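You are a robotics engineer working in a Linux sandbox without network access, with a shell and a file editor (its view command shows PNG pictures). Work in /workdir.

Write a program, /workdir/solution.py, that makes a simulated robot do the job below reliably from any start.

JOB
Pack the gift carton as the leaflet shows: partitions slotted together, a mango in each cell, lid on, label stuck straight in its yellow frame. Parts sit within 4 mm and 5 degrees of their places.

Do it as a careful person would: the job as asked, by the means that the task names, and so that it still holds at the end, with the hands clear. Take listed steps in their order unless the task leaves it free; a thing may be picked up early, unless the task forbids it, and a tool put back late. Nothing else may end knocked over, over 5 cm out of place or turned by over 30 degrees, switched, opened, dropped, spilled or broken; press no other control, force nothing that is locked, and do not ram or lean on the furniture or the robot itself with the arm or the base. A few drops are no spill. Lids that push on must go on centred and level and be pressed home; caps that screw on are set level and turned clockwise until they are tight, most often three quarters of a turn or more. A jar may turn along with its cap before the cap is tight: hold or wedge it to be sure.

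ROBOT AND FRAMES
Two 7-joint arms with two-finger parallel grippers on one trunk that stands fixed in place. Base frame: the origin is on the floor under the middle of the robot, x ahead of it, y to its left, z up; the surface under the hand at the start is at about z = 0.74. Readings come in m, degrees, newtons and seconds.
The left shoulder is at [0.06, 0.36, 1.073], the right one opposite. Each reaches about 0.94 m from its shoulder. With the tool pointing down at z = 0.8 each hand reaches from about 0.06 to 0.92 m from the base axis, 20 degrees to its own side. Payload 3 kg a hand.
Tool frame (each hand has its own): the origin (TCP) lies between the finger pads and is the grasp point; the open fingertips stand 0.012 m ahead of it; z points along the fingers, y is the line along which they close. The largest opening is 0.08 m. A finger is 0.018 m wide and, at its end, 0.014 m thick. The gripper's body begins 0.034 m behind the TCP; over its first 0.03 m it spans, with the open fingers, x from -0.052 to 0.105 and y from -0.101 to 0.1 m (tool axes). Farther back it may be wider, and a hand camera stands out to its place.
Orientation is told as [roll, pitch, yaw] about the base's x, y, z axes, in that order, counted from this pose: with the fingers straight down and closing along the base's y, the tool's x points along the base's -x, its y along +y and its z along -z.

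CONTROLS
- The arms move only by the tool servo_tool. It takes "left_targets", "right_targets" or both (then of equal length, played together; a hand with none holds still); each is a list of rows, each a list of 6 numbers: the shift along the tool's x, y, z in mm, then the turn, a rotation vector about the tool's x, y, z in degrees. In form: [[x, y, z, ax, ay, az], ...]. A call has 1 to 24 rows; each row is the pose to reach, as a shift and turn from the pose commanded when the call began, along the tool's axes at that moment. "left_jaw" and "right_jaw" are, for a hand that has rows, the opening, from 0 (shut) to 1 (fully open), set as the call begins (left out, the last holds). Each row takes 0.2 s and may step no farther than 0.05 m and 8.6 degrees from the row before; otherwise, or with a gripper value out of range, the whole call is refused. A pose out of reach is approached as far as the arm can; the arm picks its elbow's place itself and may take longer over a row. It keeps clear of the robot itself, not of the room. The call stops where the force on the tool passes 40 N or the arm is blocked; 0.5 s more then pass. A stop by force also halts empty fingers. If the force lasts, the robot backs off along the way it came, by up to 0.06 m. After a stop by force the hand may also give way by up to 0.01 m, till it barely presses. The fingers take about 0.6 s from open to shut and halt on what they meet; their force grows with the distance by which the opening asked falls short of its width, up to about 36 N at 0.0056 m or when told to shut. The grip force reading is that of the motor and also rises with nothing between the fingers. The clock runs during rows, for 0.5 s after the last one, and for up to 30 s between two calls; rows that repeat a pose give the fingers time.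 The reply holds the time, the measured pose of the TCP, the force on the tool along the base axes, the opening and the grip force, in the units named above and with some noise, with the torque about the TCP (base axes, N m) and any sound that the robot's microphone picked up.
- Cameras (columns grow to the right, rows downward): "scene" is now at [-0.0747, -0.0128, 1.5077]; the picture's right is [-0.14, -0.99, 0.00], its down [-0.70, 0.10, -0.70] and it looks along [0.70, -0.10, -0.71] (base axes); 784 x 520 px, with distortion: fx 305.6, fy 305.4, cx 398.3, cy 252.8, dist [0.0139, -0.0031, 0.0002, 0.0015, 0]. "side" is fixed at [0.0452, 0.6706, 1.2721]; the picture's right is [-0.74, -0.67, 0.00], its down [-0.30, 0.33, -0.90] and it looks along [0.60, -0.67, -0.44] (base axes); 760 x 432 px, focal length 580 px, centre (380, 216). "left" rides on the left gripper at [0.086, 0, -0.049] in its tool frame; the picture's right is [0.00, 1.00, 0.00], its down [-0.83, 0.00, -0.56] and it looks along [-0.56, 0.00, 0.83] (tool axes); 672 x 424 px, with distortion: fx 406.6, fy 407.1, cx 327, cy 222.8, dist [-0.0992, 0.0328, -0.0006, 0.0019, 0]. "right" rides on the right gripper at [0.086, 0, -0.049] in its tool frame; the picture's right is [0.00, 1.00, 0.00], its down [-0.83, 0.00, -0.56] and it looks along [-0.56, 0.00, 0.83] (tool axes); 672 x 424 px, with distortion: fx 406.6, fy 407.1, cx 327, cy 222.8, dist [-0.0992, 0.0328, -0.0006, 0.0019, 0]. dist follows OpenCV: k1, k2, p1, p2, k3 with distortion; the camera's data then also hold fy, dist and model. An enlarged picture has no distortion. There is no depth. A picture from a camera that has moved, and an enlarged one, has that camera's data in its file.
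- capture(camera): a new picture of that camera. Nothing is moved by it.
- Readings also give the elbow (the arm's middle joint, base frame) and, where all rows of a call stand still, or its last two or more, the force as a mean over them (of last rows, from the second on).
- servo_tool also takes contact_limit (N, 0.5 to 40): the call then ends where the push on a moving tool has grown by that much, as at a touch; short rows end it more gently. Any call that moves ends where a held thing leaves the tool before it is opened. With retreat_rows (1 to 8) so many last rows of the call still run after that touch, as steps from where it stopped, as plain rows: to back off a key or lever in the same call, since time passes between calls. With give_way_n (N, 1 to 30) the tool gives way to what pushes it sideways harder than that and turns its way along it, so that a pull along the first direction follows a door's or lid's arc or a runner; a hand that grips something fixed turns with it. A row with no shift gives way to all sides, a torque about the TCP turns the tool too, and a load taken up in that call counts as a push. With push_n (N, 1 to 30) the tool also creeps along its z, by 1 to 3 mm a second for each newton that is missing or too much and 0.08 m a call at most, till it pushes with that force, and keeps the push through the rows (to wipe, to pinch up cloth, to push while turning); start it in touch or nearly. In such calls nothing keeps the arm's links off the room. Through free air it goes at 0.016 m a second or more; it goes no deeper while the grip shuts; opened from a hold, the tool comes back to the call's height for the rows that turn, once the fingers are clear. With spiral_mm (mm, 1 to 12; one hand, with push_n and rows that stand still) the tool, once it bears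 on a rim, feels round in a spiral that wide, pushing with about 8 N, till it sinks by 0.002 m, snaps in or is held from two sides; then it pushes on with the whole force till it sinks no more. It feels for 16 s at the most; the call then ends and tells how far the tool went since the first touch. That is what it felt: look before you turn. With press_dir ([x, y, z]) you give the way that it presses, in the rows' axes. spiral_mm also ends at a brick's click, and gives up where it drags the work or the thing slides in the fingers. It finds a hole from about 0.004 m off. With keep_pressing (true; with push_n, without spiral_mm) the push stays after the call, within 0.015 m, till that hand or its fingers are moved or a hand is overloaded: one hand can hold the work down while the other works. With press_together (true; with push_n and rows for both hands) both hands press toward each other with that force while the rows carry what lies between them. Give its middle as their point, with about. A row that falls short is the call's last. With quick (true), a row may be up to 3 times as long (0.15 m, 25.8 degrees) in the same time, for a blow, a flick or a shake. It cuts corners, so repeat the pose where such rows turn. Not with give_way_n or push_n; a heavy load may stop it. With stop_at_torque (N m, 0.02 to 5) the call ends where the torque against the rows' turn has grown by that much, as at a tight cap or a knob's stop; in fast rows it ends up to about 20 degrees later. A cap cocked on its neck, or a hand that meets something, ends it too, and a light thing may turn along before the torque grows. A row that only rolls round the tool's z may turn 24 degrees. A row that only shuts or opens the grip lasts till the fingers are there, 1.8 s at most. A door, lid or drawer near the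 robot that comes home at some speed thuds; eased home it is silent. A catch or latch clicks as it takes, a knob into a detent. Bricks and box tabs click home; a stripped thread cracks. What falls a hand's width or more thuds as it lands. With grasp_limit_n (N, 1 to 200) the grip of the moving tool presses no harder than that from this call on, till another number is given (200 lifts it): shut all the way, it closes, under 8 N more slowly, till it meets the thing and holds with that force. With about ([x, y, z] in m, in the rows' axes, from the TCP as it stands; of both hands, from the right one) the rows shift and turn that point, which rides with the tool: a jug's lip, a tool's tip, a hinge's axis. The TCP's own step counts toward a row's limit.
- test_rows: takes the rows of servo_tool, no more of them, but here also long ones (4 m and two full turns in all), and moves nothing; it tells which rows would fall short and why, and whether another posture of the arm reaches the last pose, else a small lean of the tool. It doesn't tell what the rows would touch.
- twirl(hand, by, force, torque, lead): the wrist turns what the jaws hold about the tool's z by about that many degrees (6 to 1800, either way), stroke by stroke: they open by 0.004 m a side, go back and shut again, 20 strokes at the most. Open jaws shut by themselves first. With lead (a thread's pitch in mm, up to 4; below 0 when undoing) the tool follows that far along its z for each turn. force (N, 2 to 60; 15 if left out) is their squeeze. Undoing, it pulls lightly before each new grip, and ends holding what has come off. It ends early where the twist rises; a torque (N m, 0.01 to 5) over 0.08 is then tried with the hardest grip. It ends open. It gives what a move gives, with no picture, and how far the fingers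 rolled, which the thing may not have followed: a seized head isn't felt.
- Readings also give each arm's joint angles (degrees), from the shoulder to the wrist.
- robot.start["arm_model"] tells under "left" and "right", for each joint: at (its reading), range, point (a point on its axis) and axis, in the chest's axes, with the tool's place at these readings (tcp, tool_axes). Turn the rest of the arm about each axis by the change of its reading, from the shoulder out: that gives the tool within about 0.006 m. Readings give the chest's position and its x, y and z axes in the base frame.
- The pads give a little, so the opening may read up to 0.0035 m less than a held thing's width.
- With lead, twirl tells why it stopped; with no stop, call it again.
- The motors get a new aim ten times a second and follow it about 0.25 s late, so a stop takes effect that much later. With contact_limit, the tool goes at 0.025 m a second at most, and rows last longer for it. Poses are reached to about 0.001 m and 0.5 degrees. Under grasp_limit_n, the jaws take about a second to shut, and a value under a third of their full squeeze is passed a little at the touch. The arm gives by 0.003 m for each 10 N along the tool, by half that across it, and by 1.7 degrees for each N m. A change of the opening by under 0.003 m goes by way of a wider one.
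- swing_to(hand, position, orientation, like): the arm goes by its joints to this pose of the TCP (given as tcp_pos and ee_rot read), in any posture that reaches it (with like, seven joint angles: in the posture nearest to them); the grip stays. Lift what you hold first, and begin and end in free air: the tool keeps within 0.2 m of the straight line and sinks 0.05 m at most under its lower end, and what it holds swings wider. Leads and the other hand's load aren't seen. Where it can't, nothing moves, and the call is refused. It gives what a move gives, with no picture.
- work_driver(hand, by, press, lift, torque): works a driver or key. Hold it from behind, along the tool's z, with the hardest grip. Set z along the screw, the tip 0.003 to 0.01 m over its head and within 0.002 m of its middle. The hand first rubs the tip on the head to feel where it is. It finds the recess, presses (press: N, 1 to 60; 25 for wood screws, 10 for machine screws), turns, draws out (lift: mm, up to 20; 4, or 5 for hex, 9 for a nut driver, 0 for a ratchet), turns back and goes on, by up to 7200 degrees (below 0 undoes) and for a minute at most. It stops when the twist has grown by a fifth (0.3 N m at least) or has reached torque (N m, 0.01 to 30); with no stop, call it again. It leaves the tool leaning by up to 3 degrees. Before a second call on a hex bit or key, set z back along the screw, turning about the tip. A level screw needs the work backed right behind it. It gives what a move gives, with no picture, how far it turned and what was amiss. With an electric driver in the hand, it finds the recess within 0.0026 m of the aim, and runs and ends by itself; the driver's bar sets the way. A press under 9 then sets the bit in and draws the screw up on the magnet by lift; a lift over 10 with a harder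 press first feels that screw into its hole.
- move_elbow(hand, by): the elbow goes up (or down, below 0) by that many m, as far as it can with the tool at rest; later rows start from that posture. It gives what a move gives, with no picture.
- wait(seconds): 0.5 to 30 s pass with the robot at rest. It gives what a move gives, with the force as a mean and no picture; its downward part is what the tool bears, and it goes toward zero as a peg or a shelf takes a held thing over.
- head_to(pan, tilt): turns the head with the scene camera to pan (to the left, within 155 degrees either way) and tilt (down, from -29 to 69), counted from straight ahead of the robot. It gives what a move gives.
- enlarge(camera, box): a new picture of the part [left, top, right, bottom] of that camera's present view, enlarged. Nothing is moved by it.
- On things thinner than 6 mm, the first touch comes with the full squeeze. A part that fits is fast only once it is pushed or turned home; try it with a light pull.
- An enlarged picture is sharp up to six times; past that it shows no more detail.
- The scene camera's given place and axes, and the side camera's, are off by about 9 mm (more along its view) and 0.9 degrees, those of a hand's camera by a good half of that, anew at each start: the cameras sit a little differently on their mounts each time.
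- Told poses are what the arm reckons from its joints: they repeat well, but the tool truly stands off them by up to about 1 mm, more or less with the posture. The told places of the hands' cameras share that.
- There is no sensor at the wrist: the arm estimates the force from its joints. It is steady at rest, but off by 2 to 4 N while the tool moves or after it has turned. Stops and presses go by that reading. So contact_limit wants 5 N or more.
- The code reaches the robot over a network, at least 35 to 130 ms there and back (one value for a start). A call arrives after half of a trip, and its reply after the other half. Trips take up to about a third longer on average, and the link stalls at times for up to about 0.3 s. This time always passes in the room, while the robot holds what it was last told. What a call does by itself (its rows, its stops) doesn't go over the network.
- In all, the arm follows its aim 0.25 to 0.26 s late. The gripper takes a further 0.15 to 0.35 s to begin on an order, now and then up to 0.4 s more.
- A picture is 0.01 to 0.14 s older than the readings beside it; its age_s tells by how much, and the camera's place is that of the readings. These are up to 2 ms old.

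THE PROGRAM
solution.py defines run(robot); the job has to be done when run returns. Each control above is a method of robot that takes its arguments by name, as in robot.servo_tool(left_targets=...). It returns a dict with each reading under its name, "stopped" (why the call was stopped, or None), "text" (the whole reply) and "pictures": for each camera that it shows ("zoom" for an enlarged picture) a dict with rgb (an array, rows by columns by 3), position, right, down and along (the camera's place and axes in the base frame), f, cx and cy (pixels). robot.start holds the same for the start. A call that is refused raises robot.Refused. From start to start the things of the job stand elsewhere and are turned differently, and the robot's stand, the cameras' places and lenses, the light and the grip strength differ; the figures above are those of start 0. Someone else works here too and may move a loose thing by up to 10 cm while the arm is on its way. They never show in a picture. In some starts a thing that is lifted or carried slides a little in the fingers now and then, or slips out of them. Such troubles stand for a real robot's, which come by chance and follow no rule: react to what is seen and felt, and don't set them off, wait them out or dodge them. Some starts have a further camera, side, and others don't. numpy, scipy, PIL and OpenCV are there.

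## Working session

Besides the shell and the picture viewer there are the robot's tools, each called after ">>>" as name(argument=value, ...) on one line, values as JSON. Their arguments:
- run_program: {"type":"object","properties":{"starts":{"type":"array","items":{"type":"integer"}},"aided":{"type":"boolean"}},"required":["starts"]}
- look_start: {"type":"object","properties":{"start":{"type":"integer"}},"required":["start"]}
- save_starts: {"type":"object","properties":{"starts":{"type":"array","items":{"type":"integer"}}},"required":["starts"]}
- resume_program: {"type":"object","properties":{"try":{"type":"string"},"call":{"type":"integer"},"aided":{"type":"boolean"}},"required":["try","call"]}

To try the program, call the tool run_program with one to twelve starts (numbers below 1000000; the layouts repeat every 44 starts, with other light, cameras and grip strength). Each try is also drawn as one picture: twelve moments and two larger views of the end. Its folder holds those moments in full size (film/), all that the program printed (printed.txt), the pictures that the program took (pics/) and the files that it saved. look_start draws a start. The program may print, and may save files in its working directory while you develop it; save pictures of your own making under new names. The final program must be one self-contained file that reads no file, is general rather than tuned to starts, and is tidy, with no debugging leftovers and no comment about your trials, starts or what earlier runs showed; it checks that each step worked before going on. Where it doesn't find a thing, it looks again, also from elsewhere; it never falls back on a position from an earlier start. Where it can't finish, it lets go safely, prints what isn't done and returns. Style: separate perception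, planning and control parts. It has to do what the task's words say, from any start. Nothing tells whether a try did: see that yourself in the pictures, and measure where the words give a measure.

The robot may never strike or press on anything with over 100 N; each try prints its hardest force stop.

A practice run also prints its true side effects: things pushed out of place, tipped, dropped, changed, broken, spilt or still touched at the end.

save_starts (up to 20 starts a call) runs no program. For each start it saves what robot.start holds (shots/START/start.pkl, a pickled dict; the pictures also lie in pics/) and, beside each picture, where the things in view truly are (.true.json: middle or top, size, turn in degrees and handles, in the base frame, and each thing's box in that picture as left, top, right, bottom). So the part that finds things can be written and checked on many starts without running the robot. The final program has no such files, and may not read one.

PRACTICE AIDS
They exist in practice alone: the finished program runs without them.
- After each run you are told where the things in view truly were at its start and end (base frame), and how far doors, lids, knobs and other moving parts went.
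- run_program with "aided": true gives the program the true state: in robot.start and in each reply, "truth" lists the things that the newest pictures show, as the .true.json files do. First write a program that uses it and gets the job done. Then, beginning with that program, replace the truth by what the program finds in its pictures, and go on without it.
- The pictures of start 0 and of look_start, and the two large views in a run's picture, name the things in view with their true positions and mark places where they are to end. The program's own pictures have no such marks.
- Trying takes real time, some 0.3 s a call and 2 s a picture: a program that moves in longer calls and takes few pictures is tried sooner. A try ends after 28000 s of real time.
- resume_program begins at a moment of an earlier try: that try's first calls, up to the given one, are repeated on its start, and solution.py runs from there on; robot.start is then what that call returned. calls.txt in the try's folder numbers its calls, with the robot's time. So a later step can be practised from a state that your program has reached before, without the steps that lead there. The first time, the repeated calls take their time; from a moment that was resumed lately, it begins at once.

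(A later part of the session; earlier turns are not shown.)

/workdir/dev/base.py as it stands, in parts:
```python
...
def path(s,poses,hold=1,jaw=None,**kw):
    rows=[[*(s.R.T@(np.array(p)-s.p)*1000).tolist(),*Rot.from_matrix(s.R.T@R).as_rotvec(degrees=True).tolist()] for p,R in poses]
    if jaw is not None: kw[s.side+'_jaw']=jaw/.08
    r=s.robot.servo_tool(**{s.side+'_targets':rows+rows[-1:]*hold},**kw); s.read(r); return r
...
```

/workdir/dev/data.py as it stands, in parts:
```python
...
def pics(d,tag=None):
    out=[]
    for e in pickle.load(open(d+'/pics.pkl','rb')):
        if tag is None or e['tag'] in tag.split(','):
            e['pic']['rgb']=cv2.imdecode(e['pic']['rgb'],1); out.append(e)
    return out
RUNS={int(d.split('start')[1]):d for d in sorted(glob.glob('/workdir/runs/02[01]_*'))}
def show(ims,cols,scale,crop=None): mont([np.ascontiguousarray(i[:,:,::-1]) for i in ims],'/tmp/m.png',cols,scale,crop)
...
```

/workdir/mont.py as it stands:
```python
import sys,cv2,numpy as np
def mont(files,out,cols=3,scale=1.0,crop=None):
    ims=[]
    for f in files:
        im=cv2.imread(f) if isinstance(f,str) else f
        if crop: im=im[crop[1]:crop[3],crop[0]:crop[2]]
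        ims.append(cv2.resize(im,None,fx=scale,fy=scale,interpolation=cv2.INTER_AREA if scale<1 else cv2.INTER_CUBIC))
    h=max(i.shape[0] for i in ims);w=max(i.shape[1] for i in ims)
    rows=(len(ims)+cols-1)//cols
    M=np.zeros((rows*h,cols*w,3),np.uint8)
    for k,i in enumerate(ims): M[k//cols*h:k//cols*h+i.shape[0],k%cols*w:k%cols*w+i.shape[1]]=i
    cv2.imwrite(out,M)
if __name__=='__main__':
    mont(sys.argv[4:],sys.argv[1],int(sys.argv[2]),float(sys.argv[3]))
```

View /tmp/m.png

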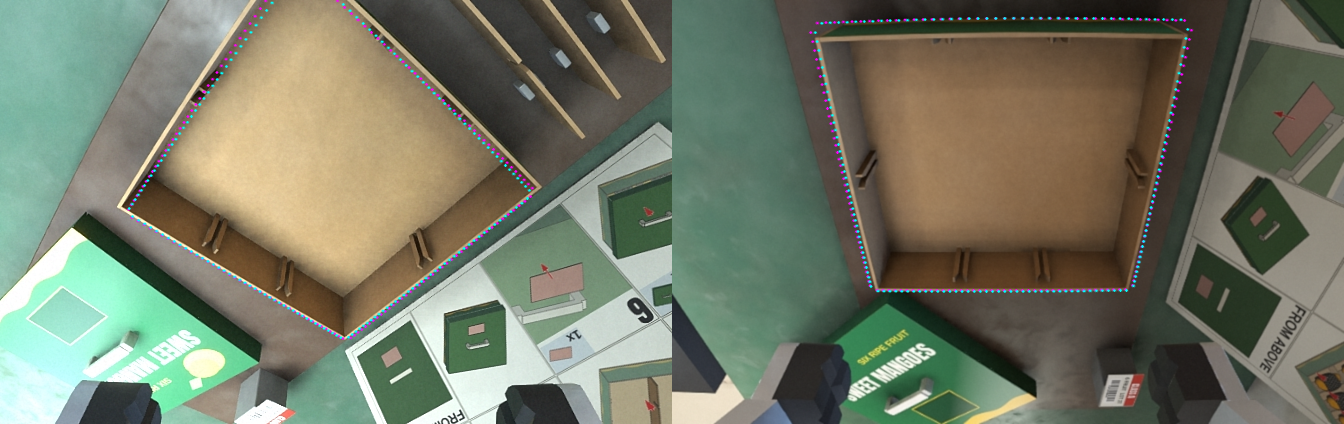

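```bash
cd /workdir; ls; ls src dev; cat src/a_head.py; cat src/b_vision.py
```

```text
dev
last.sh
mont.py
pics
runs
shots
solution.py
src
start0
dev:
ana.py
base.py
data.py
e1.py
e2.py
e3.py
e4.py
e5.py
e6.py
mounts.pkl
t1.py
t2.py
vis.py

src:
a_head.py
b_vision.py
"""Packs the gift carton: partitions, six mangoes, lid, label.

The file has four parts: the measures of the things, perception (pictures in, poses out),
planning (poses in, tool poses out) and control (the only part that talks to the robot).
Lengths are in metres and angles in degrees unless a name says otherwise.
"""
import copy
import itertools
import math
from typing import NamedTuple

import cv2
import numpy as np
from scipy import ndimage
from scipy.optimize import least_squares
from scipy.spatial.transform import Rotation

# ======================================================================================
# Measures of the things and of the robot
# ======================================================================================

TABLE_Z = 0.740
BOARD_Z = 0.748

CARTON_SIZE = (0.252, 0.237)    # outer rim; x runs along the two-slot partition
RIM_Z = 0.810
FLOOR_Z = 0.752
CELLS = [(x, y) for x in (0.083, 0.0, -0.083) for y in (-0.058, 0.058)]

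TWO_SLOT, ONE_SLOT = 0.244, 0.229    # lengths of the partitions
PARTITION_HEIGHT = 0.052
PARTITION_THICKNESS = 0.003
SLOT_OFFSET = 0.0415            # of each slot from the middle of the two-slot partition

MANGO_SIZE = (0.098, 0.055)
MANGO_RISE = 0.025              # of its middle over what it lies on

LID_SIZE = (0.261, 0.246)       # x runs from the frame to the handle, y along the handle
LID_DEPTH = 0.029
FRAME_SIZE = (0.058, 0.084)     # middle of the yellow line
FRAME_OFFSET = -0.062           # along the lid's x

LABEL_SIZE = (0.044, 0.070)     # x points to the red band, y to the overhanging tab
LABEL_Z = 0.808                 # on its stand

FINGERTIP = 0.012               # ahead of the TCP
FULL_OPENING = 0.08
CAMERA_IN_TOOL = np.array([0.086, 0.0, -0.049])
SHOULDERS = {"left": np.array([0.06, 0.36, 1.073]), "right": np.array([0.06, -0.36, 1.073])}

X, Y, UP = np.eye(3)


def turn(vector):
    """Rotation matrix for a rotation vector in degrees."""
    return Rotation.from_rotvec(np.array(vector, float), degrees=True).as_matrix()


def wrap(angle, period=360.0):
    return (angle + period / 2) % period - period / 2


def unit(vector):
    return vector / np.linalg.norm(vector, axis=-1, keepdims=True)


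def at_height(point, z):
    return np.array([point[0], point[1], z])


def apart(first, second):
    """Horizontal distance between two points."""
    return math.hypot(first[0] - second[0], first[1] - second[1])


class Pose(NamedTuple):
    """A place and its axes (columns)."""
    at: np.ndarray
    axes: np.ndarray

    @classmethod
    def level(cls, at, yaw=0.0):
        return cls(np.array(at, float), turn(UP * yaw))

    @property
    def yaw(self):
        return math.degrees(math.atan2(self.axes[1, 0], self.axes[0, 0]))

    @property
    def tilt(self):
        return math.degrees(math.acos(min(1.0, abs(self.axes[2, 2]))))

    def point(self, local):
        return self.at + np.asarray(local, float) @ self.axes.T

    def local(self, point):
        return (np.asarray(point, float) - self.at) @ self.axes

    def then(self, other):
        return Pose(self.point(other.at), self.axes @ other.axes)

    def inverse(self):
        return Pose(self.local(np.zeros(3)), self.axes.T)

    def shifted(self, offset):
        return Pose(self.at + offset, self.axes)

    def nudged(self, change):
        """Moved by change[:3] (mm) and turned by change[3:] (degrees) in its own axes."""
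        return self.then(Pose(np.asarray(change[:3], float) / 1000, turn(change[3:])))


# ======================================================================================
# Perception: pictures, edges and rectangles
# ======================================================================================

class View:
    """A picture and its camera; mount (mm, degrees) corrects the camera's told place."""

    def __init__(self, picture, mount=np.zeros(6)):
        self.rgb = np.asarray(picture["rgb"], np.float32)
        left, _, right = np.linalg.svd(
            np.array([picture["right"], picture["down"], picture["along"]], float).T)
        self.told = Pose(np.array(picture["position"], float), left @ right)
        self.camera = self.told.nudged(mount)
        self.focal = np.array([picture["f"], picture.get("fy", picture["f"])], float)
        self.centre = np.array([picture["cx"], picture["cy"]], float)
        self.distortion = np.array(picture.get("dist", np.zeros(5)), float)

    def mounted(self, mount):
        other = copy.copy(self)
        other.camera = self.told.nudged(mount)
        return other

    def project(self, points):
        """Pixels of base-frame points; those far outside the view land off the picture."""
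        local = self.camera.local(points)
        x, y = np.moveaxis(np.clip(local[..., :2] / np.maximum(local[..., 2:], 1e-4), -1.2, 1.2), -1, 0)
        k1, k2, p1, p2, k3 = self.distortion
        r2 = x * x + y * y
        radial = 1 + r2 * (k1 + r2 * (k2 + r2 * k3))
        bent = np.stack([x * radial + 2 * p1 * x * y + p2 * (r2 + 2 * x * x),
                         y * radial + 2 * p2 * x * y + p1 * (r2 + 2 * y * y)], -1)
        return bent * self.focal + self.centre

    def on_level(self, point, z):
        """Where the line of sight through a point meets the height z."""
        sight = point - self.camera.at
        return self.camera.at + sight * (z - self.camera.at[2]) / sight[2]

    def overhead(self, image, pose, half, cell):
        """The image redrawn on the pose's xy plane (rows along x); unseen cells are NaN."""
        xs, ys = (cell * np.arange(-round(h / cell), round(h / cell) + 1) for h in half)
        grid = np.stack([*np.meshgrid(xs, ys, indexing="ij"), np.zeros((len(xs), len(ys)))], -1)
        return sample(image, self.project(pose.point(grid)))

    @property
    def red(self):
        """Card and paper are much redder than the green print and the dark board."""
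        return np.ascontiguousarray(self.rgb[..., 0])

    @property
    def yellow(self):
        red, green, blue = np.moveaxis(self.rgb, -1, 0)
        return (np.minimum(red, green) - blue) / (green + 20)


def sample(image, pixels):
    pixels = pixels.astype(np.float32)
    return cv2.remap(image, pixels[..., 0], pixels[..., 1], cv2.INTER_LINEAR,
                     borderMode=cv2.BORDER_CONSTANT, borderValue=(math.nan,) * 3)


class Outline(NamedTuple):
    """Points on a thing's straight edges, in its own frame.

    With no line_width the edges are steps, brighter inside than outside; else they are
    the middles of bright lines of that width.
    """
    points: np.ndarray
    along: np.ndarray
    outward: np.ndarray
    line_width: float = 0.0

    @classmethod
    def of(cls, edges, spacing, line_width=0.0):
        """From (start, end, outward) triples."""
        rows = []
        for start, end, outward in np.array(edges, float):
            count = max(3, round(np.linalg.norm(end - start) / spacing))
            rows += [(start + (end - start) * share, unit(end - start), outward)
                     for share in np.linspace(0, 1, count + 2)[1:-1]]
        return cls(*np.moveaxis(np.array(rows), 1, 0), line_width)

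    @classmethod
    def rectangle(cls, size, spacing, line_width=0.0, middle=(0.0, 0.0, 0.0)):
        half = np.array([*size, 0.0]) / 2
        return cls.of([(middle + (out - side) * half, middle + (out + side) * half, out)
                       for out, side in ((X, Y), (-X, Y), (Y, X), (-Y, X))], spacing, line_width)


def trace_edges(view, outline, pose, reach):
    """Looks for the outline within reach pixels of where the pose puts it.

    Returns the pixels found, the edges' normals there, and masks of the points that are
    in the picture and of those at which an edge shows.
    """
    pixels = view.project(pose.point(outline.points))
    along = unit(view.project(pose.point(outline.points + 0.0005 * outline.along)) - pixels + 1e-9)
    normals = along[:, ::-1] * [1, -1]
    per_mm = np.sum((view.project(pose.point(outline.points + 0.001 * outline.outward)) - pixels) * normals, 1)
    normals *= np.where(per_mm < 0, -1, 1)[:, None]
    blur = max(1.0, 400 * outline.line_width * np.median(np.abs(per_mm)))
    steps = np.arange(-2 * round(reach + 3 * blur), 2 * round(reach + 3 * blur) + 1) / 2
    strip = pixels[:, None] + normals[:, None] * steps[:, None]
    profile = np.mean([sample(view.red, strip + k * along[:, None]) for k in (-2, -1, 0, 1, 2)], 0)
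    in_view = np.isfinite(profile).all(1)
    profile = np.nan_to_num(profile)
    order = 2 if outline.line_width else 1
    response = -ndimage.gaussian_filter1d(profile, 2 * blur, order=order, mode="nearest") * (2 * blur) ** order
    best = np.argmax(response * np.clip(1.5 - np.abs(steps) / reach, 0, 1) * (np.abs(steps) <= reach), 1)
    best = np.clip(best, 1, len(steps) - 2)
    before, peak, after = (response[np.arange(len(best)), best + k] for k in (-1, 0, 1))
    shows = in_view & (peak >= np.maximum(before, after)) & (peak > 0.6 + 0.03 * profile.mean(1))
    offsets = steps[best] + 0.25 * (after - before) / np.maximum(2 * peak - before - after, 1e-6)
    return pixels + normals * offsets[:, None], normals, in_view, shows


def fit_edges(arrange, spread, reaches=(8, 4, 2)):
    """Finds the change of parameters that best lays outlines on the edges in pictures.

    arrange(change) lists (view, outline, pose) triples; spread is each parameter's prior
    uncertainty, 0 for a fixed one. Returns the change and, for each triple, the share of
    its visible points that lie on an edge.
    """
    spread = np.array(spread, float)
    free = spread > 0

    def expand(values):
        change = np.zeros(len(spread))
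        change[free] = values[:-1]
        return change

    def misses(values, traces):
        # The last value is how far blur makes bright things swell, in pixels.
        return [np.sum((view.project(pose.point(outline.points)) - found) * normals, 1)[shows]
                + (0.0 if outline.line_width else values[-1])
                for (view, outline, pose), (found, normals, _, shows) in zip(arrange(expand(values)), traces)]

    def costs(values, traces, scale):
        miss = np.concatenate(misses(values, traces)) / scale
        return np.r_[np.sign(miss) * np.sqrt(np.log1p(miss ** 2)), values / np.r_[spread[free], 0.15]]

    values = np.zeros(free.sum() + 1)
    for reach in reaches:
        traces = [trace_edges(*triple, reach) for triple in arrange(expand(values))]
        values = least_squares(costs, values, args=(traces, reach / 4), max_nfev=20).x
    support = [np.sum(np.abs(miss) < 1.0) / max(trace[2].sum(), len(trace[2]) / 3)
               for miss, trace in zip(misses(values, traces), traces)]
    return expand(values), support


def fit_pose(views, outline, pose, spread, reaches=(8, 4, 2)):
    """The pose refined on the views, and its support in the worst of them."""
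    change, support = fit_edges(lambda change: [(view, outline, pose.nudged(change)) for view in views],
                                spread, reaches)
    return pose.nudged(change), min(support)


def find_rectangle(view, image, size, near, radius, yaws, cell, contrast, thin=0.0):
    """Searches the level of near, within radius, for a rectangle brighter than its surround.

    thin (0 to 1) is how much it counts that the border is also brighter than the inside.
    Returns the best pose and a score from 0 to 1.
    """
    half = np.round(np.array(size) / 2 / cell).astype(int)
    span = radius + math.hypot(*size) / 2
    blur = max(0.6, 0.35 * cell * view.focal[0] / np.linalg.norm(near - view.camera.at))
    top = view.overhead(cv2.GaussianBlur(image, (0, 0), blur), Pose.level(near), (span, span), cell)
    middle = len(top) // 2
    steps = np.arange(len(top)) - middle
    within = np.hypot(*np.meshgrid(steps, steps)) * cell <= radius
    best = (0.0, Pose.level(near))
    for yaw in yaws:
        turned = cv2.warpAffine(top, cv2.getRotationMatrix2D((middle, middle), -yaw, 1), top.shape,
                                borderValue=math.nan)
        score = np.zeros_like(turned)
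        for axis, side in itertools.product((0, 1), (1, -1)):
            outer, inner = (ndimage.uniform_filter1d(np.nan_to_num(turned - np.roll(turned, shift, axis)),
                                                     5, 1 - axis) / contrast for shift in (-2 * side, 2 * side))
            edge = (1 - thin) * np.clip(outer, 0, 1) + thin * np.clip(np.minimum(outer, inner), 0, 1)
            edge = ndimage.maximum_filter1d(edge, 3, axis)
            edge = ndimage.uniform_filter1d(edge, 2 * half[1 - axis] + 1, 1 - axis)
            score += np.roll(np.sqrt(np.maximum(edge, 0)), -side * half[axis], axis) / 4
        score = cv2.blur(score, (3, 3)) ** 2 * within
        row, column = np.unravel_index(np.argmax(score), score.shape)
        if score[row, column] > best[0]:
            place = Pose.level(near, yaw).point([(row - middle) * cell, (column - middle) * cell, 0])
            best = (float(score[row, column]), Pose.level(place, yaw))
    return best[1], best[0]


# ======================================================================================
# Perception: the things
# ======================================================================================

RIM = Outline.rectangle(CARTON_SIZE, 0.006)
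FRAME = Outline.rectangle(FRAME_SIZE, 0.003, 0.002, FRAME_OFFSET * X)
LABEL = Outline.rectangle(LABEL_SIZE, 0.002)
ON_LEVEL = (10, 10, 0, 0, 0, 5)     # spread of a pose that can only slide and turn on its level


def find_carton(view, near, radius=0.15, calibrated=True):
    """Pose of the rim's middle, or None."""
    rough, score = find_rectangle(view, np.log(view.red + 10), np.subtract(CARTON_SIZE, 0.003),
                                  at_height(near, RIM_Z), radius, np.arange(-45, 45, 1.5), 0.002, 0.25, 0.7)
    pose, support = fit_pose([view], RIM, rough, ON_LEVEL if calibrated else (10, 10, 8, 1, 1, 5))
    return pose if support > 0.7 else None


def recheck_carton(view, carton):
    """Follows the carton from where it was last seen; None if it is not in this view."""
    pose, support = fit_pose([view], RIM, carton, ON_LEVEL)
    return pose if support > 0.65 else find_carton(view, carton.at)


def calibrate_mount(views):
    """The hand camera's true mount, from (view, rough carton pose) pairs taken at several yaws."""
    start = Pose.level(at_height(np.mean([pose.at for _, pose in views], 0), RIM_Z), views[0][1].yaw)
    seen = [view.project(pose.point(RIM.points)) for view, pose in views]
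    spread = np.r_[[6] * 3, [0.8] * 3, ON_LEVEL]

    def arrange(change):
        return [(view.mounted(change[:6]), RIM, start.nudged(change[6:])) for view, _ in views]

    def costs(scaled):
        return np.concatenate([scaled] + [(view.project(pose.point(RIM.points)) - pixels)[::10].ravel()
                                          for (view, _, pose), pixels in zip(arrange(scaled * spread), seen)])

    rough = least_squares(costs, np.zeros(12)).x * spread
    change, support = fit_edges(lambda change: arrange(rough + change), spread, (4, 2, 2))
    change += rough
    return (change[:6], start.nudged(change[6:])) if min(support) > 0.6 else None
```

```bash
cd /workdir; cat dev/e6.py; cat dev/data.py; cat dev/t1.py
```

```text
import math, pickle
import numpy as np, cv2
from scipy.spatial.transform import Rotation
UP=np.array([0,0,1.]); DOWN_AXES=np.diag([-1.,1.,-1.])
def turn(v): return Rotation.from_rotvec(np.asarray(v,float),degrees=True).as_matrix()
def tool_axes(yaw,lean=(0,0,0)): return turn(lean)@turn(UP*yaw)@DOWN_AXES
def split_axes(R):
    z=-R[:,2]; ax=np.cross(UP,z); s=np.linalg.norm(ax)
    lean=ax/s*math.degrees(math.atan2(s,z[2])) if s>1e-9 else np.zeros(3)
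    Q=turn(lean).T@R@DOWN_AXES
    return math.degrees(math.atan2(Q[1,0],Q[0,0])),lean
def wrap(a,p=360): return (a+p/2)%p-p/2
SH={'left':np.array([.06,.36,1.073]),'right':np.array([.06,-.36,1.073])}
def stretch(side,p,R):
    z=R[:,2]; d=p-.207*z-SH[side]; r=d-(d@z)*z
    return np.linalg.norm(d-.088*r/np.linalg.norm(r))
def leaned(side,p,R,lim=.70):
    d=p-SH[side]; ax=np.cross(d,UP); ax/=np.linalg.norm(ax)
    for a in range(0,31):
        Q=turn(ax*a)@R
        if stretch(side,p,Q)<=lim: break
    return Q
LOG=[]; PICS=[]
def note(r,tag):
    for t in r['truth']:
        if t['name']=='gift carton': KNOWN['c']=t
    r['had_carton']=any(t['name']=='gift carton' for t in r['truth'])
    if not r['had_carton']: r['truth']=r['truth']+[KNOWN['c']]
    LOG.append((tag,{k:v for k,v in r.items() if k not in('pictures','arm_model')}))
class Hand:
    def __init__(s,robot,side):
        s.robot=robot; s.side=side; s.read(robot.start); s.tag=''
    def read(s,r):
        s.r=r; s.p=np.array(r[s.side+'_tcp_pos']); s.R=Rotation.from_euler('xyz',r[s.side+'_ee_rot'],degrees=True).as_matrix()@DOWN_AXES; s.w=r[s.side+'_gripper_width']
    def wound(s,p,R):
        yaw,lean=split_axes(R); d=p-SH[s.side]; mid=math.degrees(math.atan2(d[1],d[0]))+(-45 if s.side=='left' else 45)
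        return mid+wrap(yaw-mid),lean
    def follow(s,poses,jaw=None,**kw):
        poses=list(poses)+[poses[-1]]
        if jaw is not None: kw[s.side+'_jaw']=jaw/.08
        while poses:
            n=len(poses) if len(poses)<=22 else 20
            rows=[[*(s.R.T@(p-s.p)*1000).tolist(),*Rotation.from_matrix(s.R.T@R).as_rotvec(degrees=True).tolist()] for p,R in poses[:n]]; poses=poses[n:]
            r=s.robot.servo_tool(**{s.side+'_targets':rows},**kw); s.read(r); note(r,s.tag)
            if r['stopped']: break
        return r
    def go(s,p,R=None,step=.04,**kw):
        R=s.R if R is None else R
        y0,l0=s.wound(s.p,s.R); y1,l1=s.wound(p,R)
        n=max(1,math.ceil(np.linalg.norm(p-s.p)/step),math.ceil((abs(y1-y0)+np.linalg.norm(l1-l0))/7.8))
        return s.follow([(s.p+(p-s.p)*k/n,tool_axes(y0+(y1-y0)*k/n,l0+(l1-l0)*k/n)) for k in range(1,n+1)],**kw)
    def fine(s,p,R=None,**kw):
        R=s.R if R is None else R
        s.go(p,R,**kw); return s.go(p,R)
    def jaw(s,w,**kw):
        r=s.robot.servo_tool(**{s.side+'_targets':[[0]*6],s.side+'_jaw':w/.08},**kw); s.read(r); note(r,s.tag); return r
    def snap(s,tag,cam=None):
        cam=cam or s.side; s.tag=tag
        r=s.robot.capture(camera=cam); note(r,tag); p=dict(r['pictures'][cam]); p['rgb']=cv2.imencode('.png',p['rgb'])[1]
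        PICS.append(dict(tag=tag,cam=cam,pic=p,p=s.p,R=s.R,w=s.w,truth=r['truth'],had=r['had_carton'])); return r
    def view(s,target,yaw,dist,tag,**kw):
        R=tool_axes(yaw); p=target-R@(dist*np.array([-.5,0,.866])+[.086,0,-.049])
        s.go(p,R,**kw); return s.snap(tag)
    def park(s): s.go(np.array([.45,.5*np.sign(SH[s.side][1]),1.05]),tool_axes(0))
KNOWN={}
def things(r,name): return [t for t in r['truth'] if (t['name']==name if name=='gift carton' else name in t['name'])]
def nearest(r,name,p):
    ts=things(r,name)
    return min(ts,key=lambda t:np.linalg.norm(np.array(t['centre'])[:2]-p[:2])) if ts else None
def frame(t,dyaw):
    c=np.array(t['centre']); c[2]=0; return c,t['yaw']+dyaw,turn(UP*(t['yaw']+dyaw))
def job(robot):
    note(robot.start,'start'); L=Hand(robot,'left'); A=Hand(robot,'right'); L.park(); A.park()
    r0=L.snap('scene','scene'); c,cy,C=frame(things(r0,'gift carton')[0],90); c0=c.copy()
    for H,s in((A,-1),(L,1)):
        for yaw,d in((-90,.33),(-20,.40),(50,.33)): H.view(c+.81*UP,yaw*s,d,'cal')
        if H is A: A.park()
    for k,dy in enumerate((.165,.2,.235)):
        half=.1145 if k else .122; off=half-.066; tx=(0,.0415,-.0415)[k]
        H=L if k==0 or stretch('left',c+[tx,off,.8],tool_axes(0))<.69 else A
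        if H is A: L.park()
        for attempt in range(2):
            r=H.view(c0+[0,.2,.79],0,.33,'rack%d'%k); t=nearest(r,'partition',c0+[0,dy,0]); g=np.array(t['centre'])+[-off,0,0]; g[2]=.792
            if t['tilt']>5 or t['size'][2]<.04 or abs(t['centre'][2]-.774)>.003: print('partition fallen',t); return
            R=tool_axes(0); H.go(g+.06*UP,R,jaw=.018); H.snap('rackhover%d'%k); H.go(g,R,step=.012); H.jaw(0,grasp_limit_n=200); H.snap('pgrip%d'%k); g=H.p
            H.go(g+.11*UP,R,step=.015)
            if H.w>.001: break
            print('partition slipped',k)
        yaw=0 if k==0 else -90 if H is L else 90
        r=H.view(c+.81*UP,yaw,.33,'pcarton%d'%k); c,cy,C=frame(things(r,'gift carton')[0],90)
        if H.w<.001: print('partition slipped in carry',k,things(r,'partition')); return
        R=tool_axes(yaw+cy); u=R[:,0]; W=c+C@[tx,0,.81]+u*(half+.001)
        def pose(du,dz,a):
            Q=R@turn([0,-a,0]); return W+u*du/1000+UP*dz/1000-Q@[half-off,0,.044],Q
        H.go(*pose(-5,30,2.5)); H.fine(*pose(-5,8,2.5)); H.snap('phover%d'%k)
        H.follow([pose(-5,0,2.5),pose(-5,-5,2.5),pose(-2,-5,2.5),pose(.5,-5,2.5),pose(.3,-5,1.2),pose(0,-5,0),pose(-.5,-9,0)])
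        H.go(*pose(-.5,-62,0),step=.005,contact_limit=6); r=H.snap('pseated%d'%k); t=nearest(r,'partition',c+C@[tx,0,0])
        if t['centre'][2]>.78: print('partition not seated',k,t); return
        H.jaw(.015); H.go(H.p+.07*UP,step=.02)
        if H is A or k==2: H.view(c+.81*UP,yaw,.33,'pdone%d'%k)
        if H is A: A.park()
    cells=[(.083,-.058),(0,-.058),(.083,.058),(-.083,-.058),(0,.058),(-.083,.058)]
    def pick(H,m,z):
        for attempt in range(4):
            g=np.array(m['centre']); yaw=wrap(m['yaw'],180); R=leaned(H.side,g+.17*UP,tool_axes(yaw))
            H.go(g+.17*UP,R,jaw=.068); r=H.snap('mango'); m2=nearest(r,'mango',g)
            if np.linalg.norm(np.array(m2['centre'])-g)>.01: print('mango moved',m,m2); m=m2; continue
            m=m2; g=np.array(m['centre'])+.008*UP; R=leaned(H.side,g,tool_axes(wrap(m['yaw'],180)))
            H.go(g+.06*UP,R); H.snap('mangolow'); H.go(g,R,step=.02); H.jaw(0,grasp_limit_n=10); w=H.w; H.go(g+.11*UP,R,step=.02)
            if H.w>.04: return True
            print('mango lost',w,H.w); m=nearest(H.snap('lost'),'mango',g)
    for attempt in range(9):
        if not cells: break
        L.park(); r=L.snap('scene_m','scene') 
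        ms=[t for t in things(r,'mango') if max(abs(C.T@(np.array(t['centre'])-c))[:2])>.12]
        if attempt==0: L.view(c0+[0,.35,.77],0,.38,'mangoes')
        m=min(ms,key=lambda t:t['centre'][0]+t['centre'][1]); H=L
        if not pick(L,m,0): return
        x,y=cells[0]; q=c+C@[x,y,.8235 if x else .8175]; yaw=-90
        if stretch('left',q,tool_axes(0))>.715:
            s=c0+[-.24,.0,.7735]; R=tool_axes(-90); L.go(s+.12*UP,R); L.go(s,R,step=.015); L.jaw(.075); L.go(s+.1*UP,R); m=nearest(L.snap('relay'),'mango',s); L.park()
            m['yaw']=89; H=A; yaw=90
            if not pick(A,m,0): return
        r=H.view(c+.81*UP,yaw,.33,'mcarton'); c,cy,C=frame(things(r,'gift carton')[0],90)
        if H.w<.04: print('mango lost in carry'); continue
        q=c+C@[x,y,.8235 if x else .8175]; R=leaned(H.side,q,tool_axes(yaw+cy)); q=q+UP*.04*np.linalg.norm(R[:2,2])
        H.go(q+.05*UP,R); H.go(q,R,step=.012); H.snap('mrelease'); H.jaw(H.w+.008); H.go(H.p+.12*UP,R,step=.02); r=H.snap('mdone'); cells.pop(0)
        t=nearest(r,'mango',q); print('mango',np.round(C.T@(np.array(t['centre'])-c)-[x,y,0],3),t['yaw'],t['tilt'])
        if H is A: A.park()
    L.park(); r=L.snap('scene_l','scene'); lid=things(r,'lid')[0]
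    r=A.view(c+.81*UP,90,.33,'lcarton'); c,cy,C=frame(things(r,'gift carton')[0],90)
    for attempt in range(4):
        g=np.array(lid['centre']); yaw=45+wrap(lid['yaw']-45,180); r=A.view(g,yaw,.33,'lid',jaw=.04); lid=things(r,'lid')[0]
        g=np.array(lid['centre'])+.019*UP; yaw=yaw+wrap(lid['yaw']-yaw,180); R=tool_axes(yaw); A.go(g+.09*UP,R); r=A.snap('lidhover')
        if np.linalg.norm(np.array(things(r,'lid')[0]['centre'])+.019*UP-g)>.003: print('lid moved'); lid=things(r,'lid')[0]; continue
        A.go(g,R,step=.02); A.jaw(0,grasp_limit_n=200); A.snap('lidgrip'); A.go(g+.1*UP,R,step=.02)
        if A.w>.005: break
        print('lid lost')
    R=tool_axes(cy-90+yaw-lid['yaw']); A.go(c+.89*UP,R); A.fine(c+.863*UP,R); A.snap('lidover')
    r=A.go(c+.824*UP,R,step=.005,contact_limit=8); print('lid z',A.p[2],A.w); A.snap('lidseated'); A.jaw(.04); A.go(c+.95*UP,R)
    r=A.view(c+.813*UP,0,.33,'liddone'); lid=things(r,'lid')[0]; print('lid',lid['centre'],lid['yaw'],lid['tilt'],c)
    lc,ly,LC=frame(lid,90); F=lc+LC@[-.062,0,.813]; A.view(F,0,.2,'frame')
    lab=np.array(things(r0,'label')[0]['centre']); r=A.view(lab,0,.2,'label'); lab=np.array(things(r,'label')[0]['centre'])
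    for skew in range(0,20):
        R=tool_axes(0,(-35,0,0))@turn([0,-skew,0])
        if stretch('right',lab+[0,.035,.03],R)<.70: break
    print('skew',skew,R[:,2]); B=tool_axes(0,(-35,0,0))
    def tcp(y,z,w): return lab+np.array([0,y,z])/1000-.012*R[:,2]-w/2*R[:,1]
    def arc(f,w=.04): return tcp(8+26*np.cos(np.radians(f))-9.75,26*np.sin(np.radians(f))-13.9,w),R
    A.go(tcp(32,80,.04),R,jaw=.04); A.snap('labelabove'); A.fine(tcp(32,-13.9,.04),R,step=.02); A.snap('labelat')
    A.follow([arc(f) for f in (0,10,20,30,40,50,55)])
    for w in (.03,.02,.01,0): r=A.follow([arc(55,w)]*2,jaw=w,grasp_limit_n=15)
    print('pinch',r['right_ft_force'],A.w); A.snap('labelpinch'); A.go(A.p+[0,-.02,.05],R,step=.005); A.go(A.p+.06*UP); r=A.snap('labelheld')
    E=F+LC@[0,-.035,0]
    def tip(y,z,a,w=0):
        Q=LC@tool_axes(0,(a,0,0))@turn([0,-skew,0]); return E+LC@np.array([0,y,z])/1000-.012*Q[:,2]+w/2*Q[:,1],Q
    def arc(ang,rad,a): return tip(rad*np.cos(np.radians(ang)),rad*np.sin(np.radians(ang)),a)
    p,R=arc(67,53,-25); A.go(p+.05*UP,R); A.fine(p+.006*UP,R); r=A.snap('labelover'); t=things(r,'label')[0]; print('label in hand',np.round(R.T@(np.array(t['centre'])-A.p),4),t['yaw'])
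    A.follow([(p,R),arc(55,52.6,-25),arc(40,51.8,-25),arc(32,50.8,-22),arc(25,49.8,-18),tip(46.3,15,-12),tip(45.3,12,-6),tip(44.3,11,0)])
    for w in (.004,.008,.016,.024,.034): A.follow([tip(44.3,max(1.5,11-w*1000)+skew*.16,0,w)]*2,jaw=w)
    A.go(A.p+.03*UP,step=.005); r=A.view(F,0,.2,'labeldone'); t=things(r,'label')[0]; print('label',np.round(np.array(t['centre'])-F,4),t['yaw'],t['foot_top_z'])
    A.park()
def run(robot):
    try: job(robot)
    finally:
        pickle.dump(LOG,open('log.pkl','wb')); pickle.dump(PICS,open('pics.pkl','wb'))
import pickle,glob,cv2,numpy as np,sys
sys.path.insert(0,'/workdir')
from mont import mont
def pics(d,tag=None):
    out=[]
    for e in pickle.load(open(d+'/pics.pkl','rb')):
        if tag is None or e['tag'] in tag.split(','):
            e['pic']['rgb']=cv2.imdecode(e['pic']['rgb'],1); out.append(e)
    return out
RUNS={int(d.split('start')[1]):d for d in sorted(glob.glob('/workdir/runs/02[01]_*'))}
def show(ims,cols,scale,crop=None): mont([np.ascontiguousarray(i[:,:,::-1]) for i in ims],'/tmp/m.png',cols,scale,crop)
np.set_printoptions(precision=2,suppress=True,linewidth=200)
def tr(e,name,near=None):
    ts=[t for t in e['truth'] if (t['name']==name if name=='gift carton' else name in t['name'])]
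    if near is not None: ts.sort(key=lambda t:np.linalg.norm(np.array(t['centre'])[:2]-np.array(near)[:2]))
    return ts[0] if ts else None
def draw(v,pts,col=(255,0,255),im=None):
    im=v.rgb.astype(np.uint8).copy() if im is None else im
    for u in v.project(pts): cv2.circle(im,(int(u[0]*16),int(u[1]*16)),12,col,-1,cv2.LINE_AA,4)
    return im
import sys,time; sys.path.insert(0,'/workdir/dev')
from data import *
for f in ('a_head','b_vision'): exec(open(f'/workdir/src/{f}.py').read())
np.set_printoptions(precision=2,suppress=True,linewidth=200)
M={}
for s,d in RUNS.items():
    P=pics(d); c=np.array([t for t in P[0]['truth'] if t['name']=='gift carton'][0]['centre'])
    for cam in('right','left'):
        vs=[]; t0=time.time()
        for e in P:
            if e['tag']=='cal' and e['cam']==cam:
                v=View(e['pic']); p=find_carton(v,c+[.05,-.06,0],calibrated=False); vs.append((v,p))
        if cam=='left' and len(sys.argv)>1:
            v=View([e for e in P if e['tag']=='rack0'][0]['pic']); vs.append((v,fit_pose([v],RIM,vs[1][1],(10,10,8,1,1,5))[0]))
        if any(p is None for v,p in vs): print(s,cam,'not found',[p is None for v,p in vs]); continue
        r=calibrate_mount(vs)
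        if r is None: print(s,cam,'fail'); continue
        m,p=r; M[s,cam]=m
        print(s,cam,m,'err',(p.at-c)[:2]*1000,round(p.yaw,2),np.array([fit_pose([v.mounted(m)],RIM,p,ON_LEVEL)[1] for v,_ in vs]),round(time.time()-t0,1))
pickle.dump(M,open('/workdir/dev/mounts.pkl','wb'))
```

```bash
cd /workdir; ls runs/021_start0 runs/021_start0/film; cat last.sh mont.py; python -c "
import sys; sys.path.insert(0,'dev')
from data import *
P=pics(RUNS[5]); print([e['tag'] for e in P])
show([e['pic']['rgb'] for e in P if e['tag'] in ('rack0','rackhover0','pgrip0','pcarton0','phover0','pseated0')],3,0.8)
"
```

```text
runs/021_start0:
calls.txt
film
film.png
log.pkl
pics
pics.pkl
printed.txt
solution.py

runs/021_start0/film:
00_0s.png
01_23s.png
02_46s.png
03_63s.png
04_85s.png
05_106s.png
06_136s.png
07_170s.png
08_208s.png
09_231s.png
10_279s.png
11_345s.png
#!/bin/bash
# usage: last.sh [skip] [count] [cols] [scale] [run]
R=${5:-$(ls -d runs/* | sort | tail -1)}
F=$(ls $R/pics/*.png | grep -v '/000_' | tail -n +$((${1:-0}+1)) | head -${2:-8})
echo $R $(for f in $F; do basename $f; done)
python3 mont.py /tmp/m.png ${3:-2} ${4:-1.0} $F
import sys,cv2,numpy as np
def mont(files,out,cols=3,scale=1.0,crop=None):
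    ims=[]
    for f in files:
        im=cv2.imread(f) if isinstance(f,str) else f
        if crop: im=im[crop[1]:crop[3],crop[0]:crop[2]]
        ims.append(cv2.resize(im,None,fx=scale,fy=scale,interpolation=cv2.INTER_AREA if scale<1 else cv2.INTER_CUBIC))
    h=max(i.shape[0] for i in ims);w=max(i.shape[1] for i in ims)
    rows=(len(ims)+cols-1)//cols
    M=np.zeros((rows*h,cols*w,3),np.uint8)
    for k,i in enumerate(ims): M[k//cols*h:k//cols*h+i.shape[0],k%cols*w:k%cols*w+i.shape[1]]=i
    cv2.imwrite(out,M)
if __name__=='__main__':
    mont(sys.argv[4:],sys.argv[1],int(sys.argv[2]),float(sys.argv[3]))
['scene', 'cal', 'cal', 'cal', 'cal', 'cal', 'cal', 'rack0', 'rackhover0', 'pgrip0', 'pcarton0', 'phover0', 'pseated0', 'rack1', 'rackhover1', 'pgrip1', 'pcarton1', 'phover1', 'pseated1', 'pdone1', 'rack2', 'rackhover2', 'pgrip2', 'pcarton2', 'phover2', 'pseated2', 'pdone2', 'scene_m', 'mangoes', 'mango', 'mangolow', 'relay', 'mango', 'mangolow', 'mcarton', 'mrelease', 'mdone', 'scene_m', 'mango', 'mangolow', 'relay', 'mango', 'mangolow', 'mcarton', 'mrelease', 'mdone', 'scene_m', 'mango', 'mangolow', 'relay', 'mango', 'mangolow', 'mcarton', 'mrelease', 'mdone', 'scene_m', 'mango', 'mangolow', 'mcarton', 'mrelease', 'mdone', 'scene_m', 'mango', 'mangolow', 'mcarton', 'mrelease', 'mdone', 'scene_m', 'mango', 'mangolow', 'mcarton', 'mrelease', 'mdone', 'scene_l', 'lcarton', 'lid', 'lidhover', 'lidgrip', 'lidover', 'lidseated', 'liddone', 'frame', 'label', 'labelabove', 'labelat', 'labelpinch', 'labelheld', 'labelover', 'labeldone']
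```

View /workdir/start0/pics/000_scene.png

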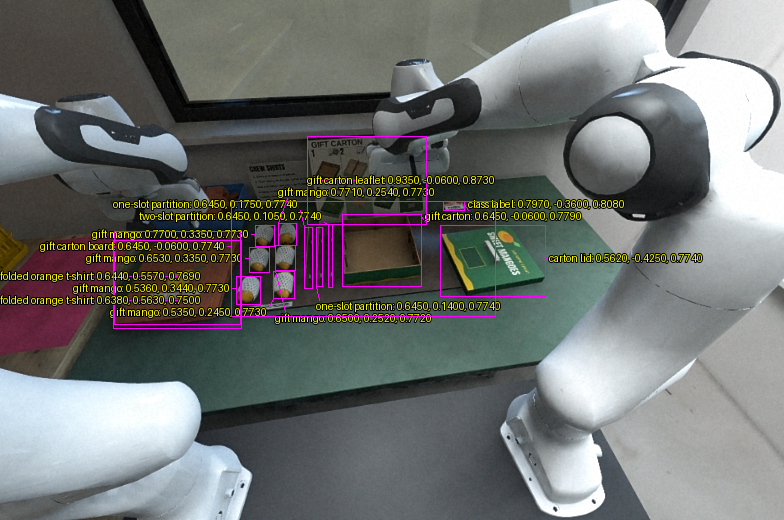

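View /tmp/m.png

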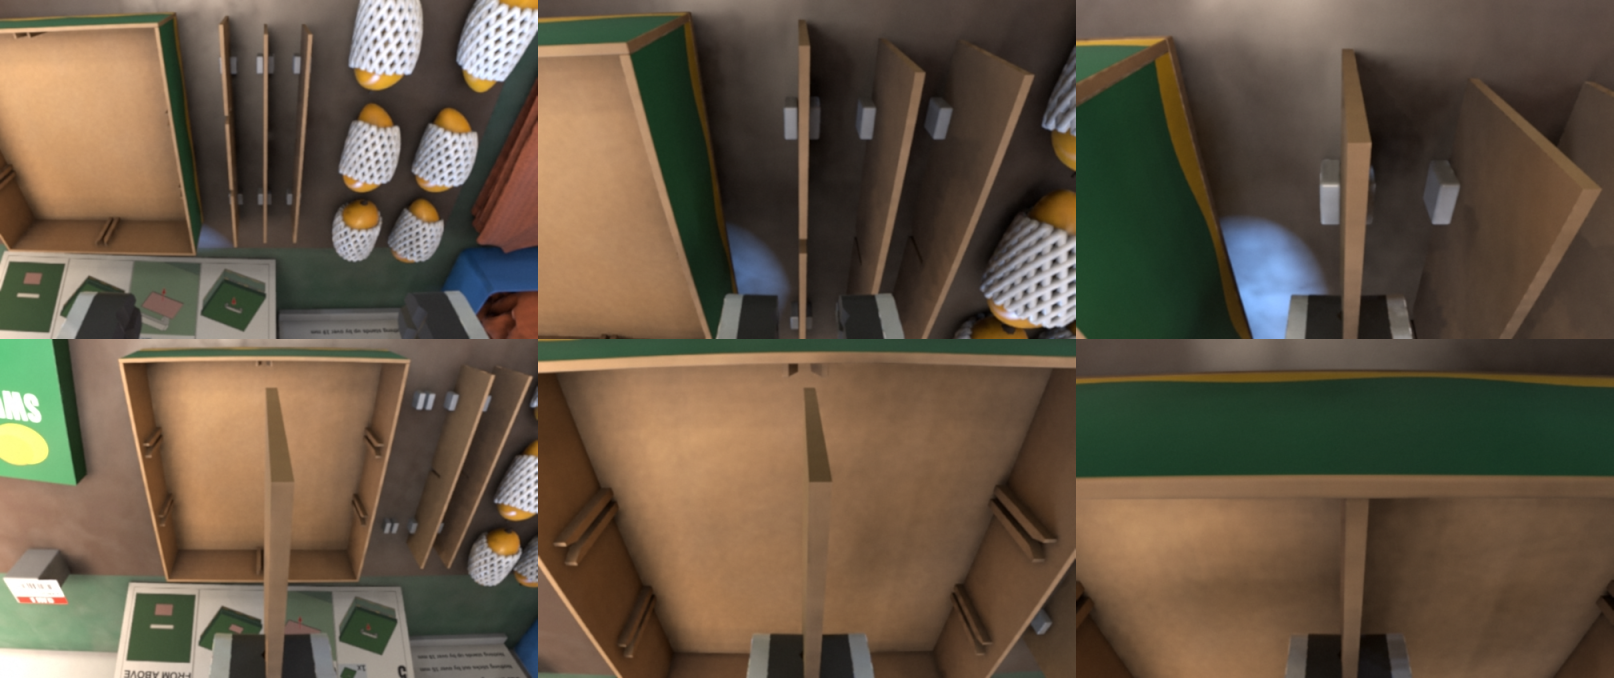

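```bash
cd /workdir; python -c "
import sys; sys.path.insert(0,'dev')
from data import *
show([pics(d,'rack0')[0]['pic']['rgb'] for d in RUNS.values()],4,0.62); import shutil; shutil.copy('/tmp/m.png','/tmp/m1.png')
show([pics(d,'mangoes')[0]['pic']['rgb'] for d in RUNS.values() if pics(d,'mangoes')],4,0.62); print(list(RUNS))
"
```

```text
[5, 0, 1, 11, 15, 2, 24, 3, 4, 6, 7]
```

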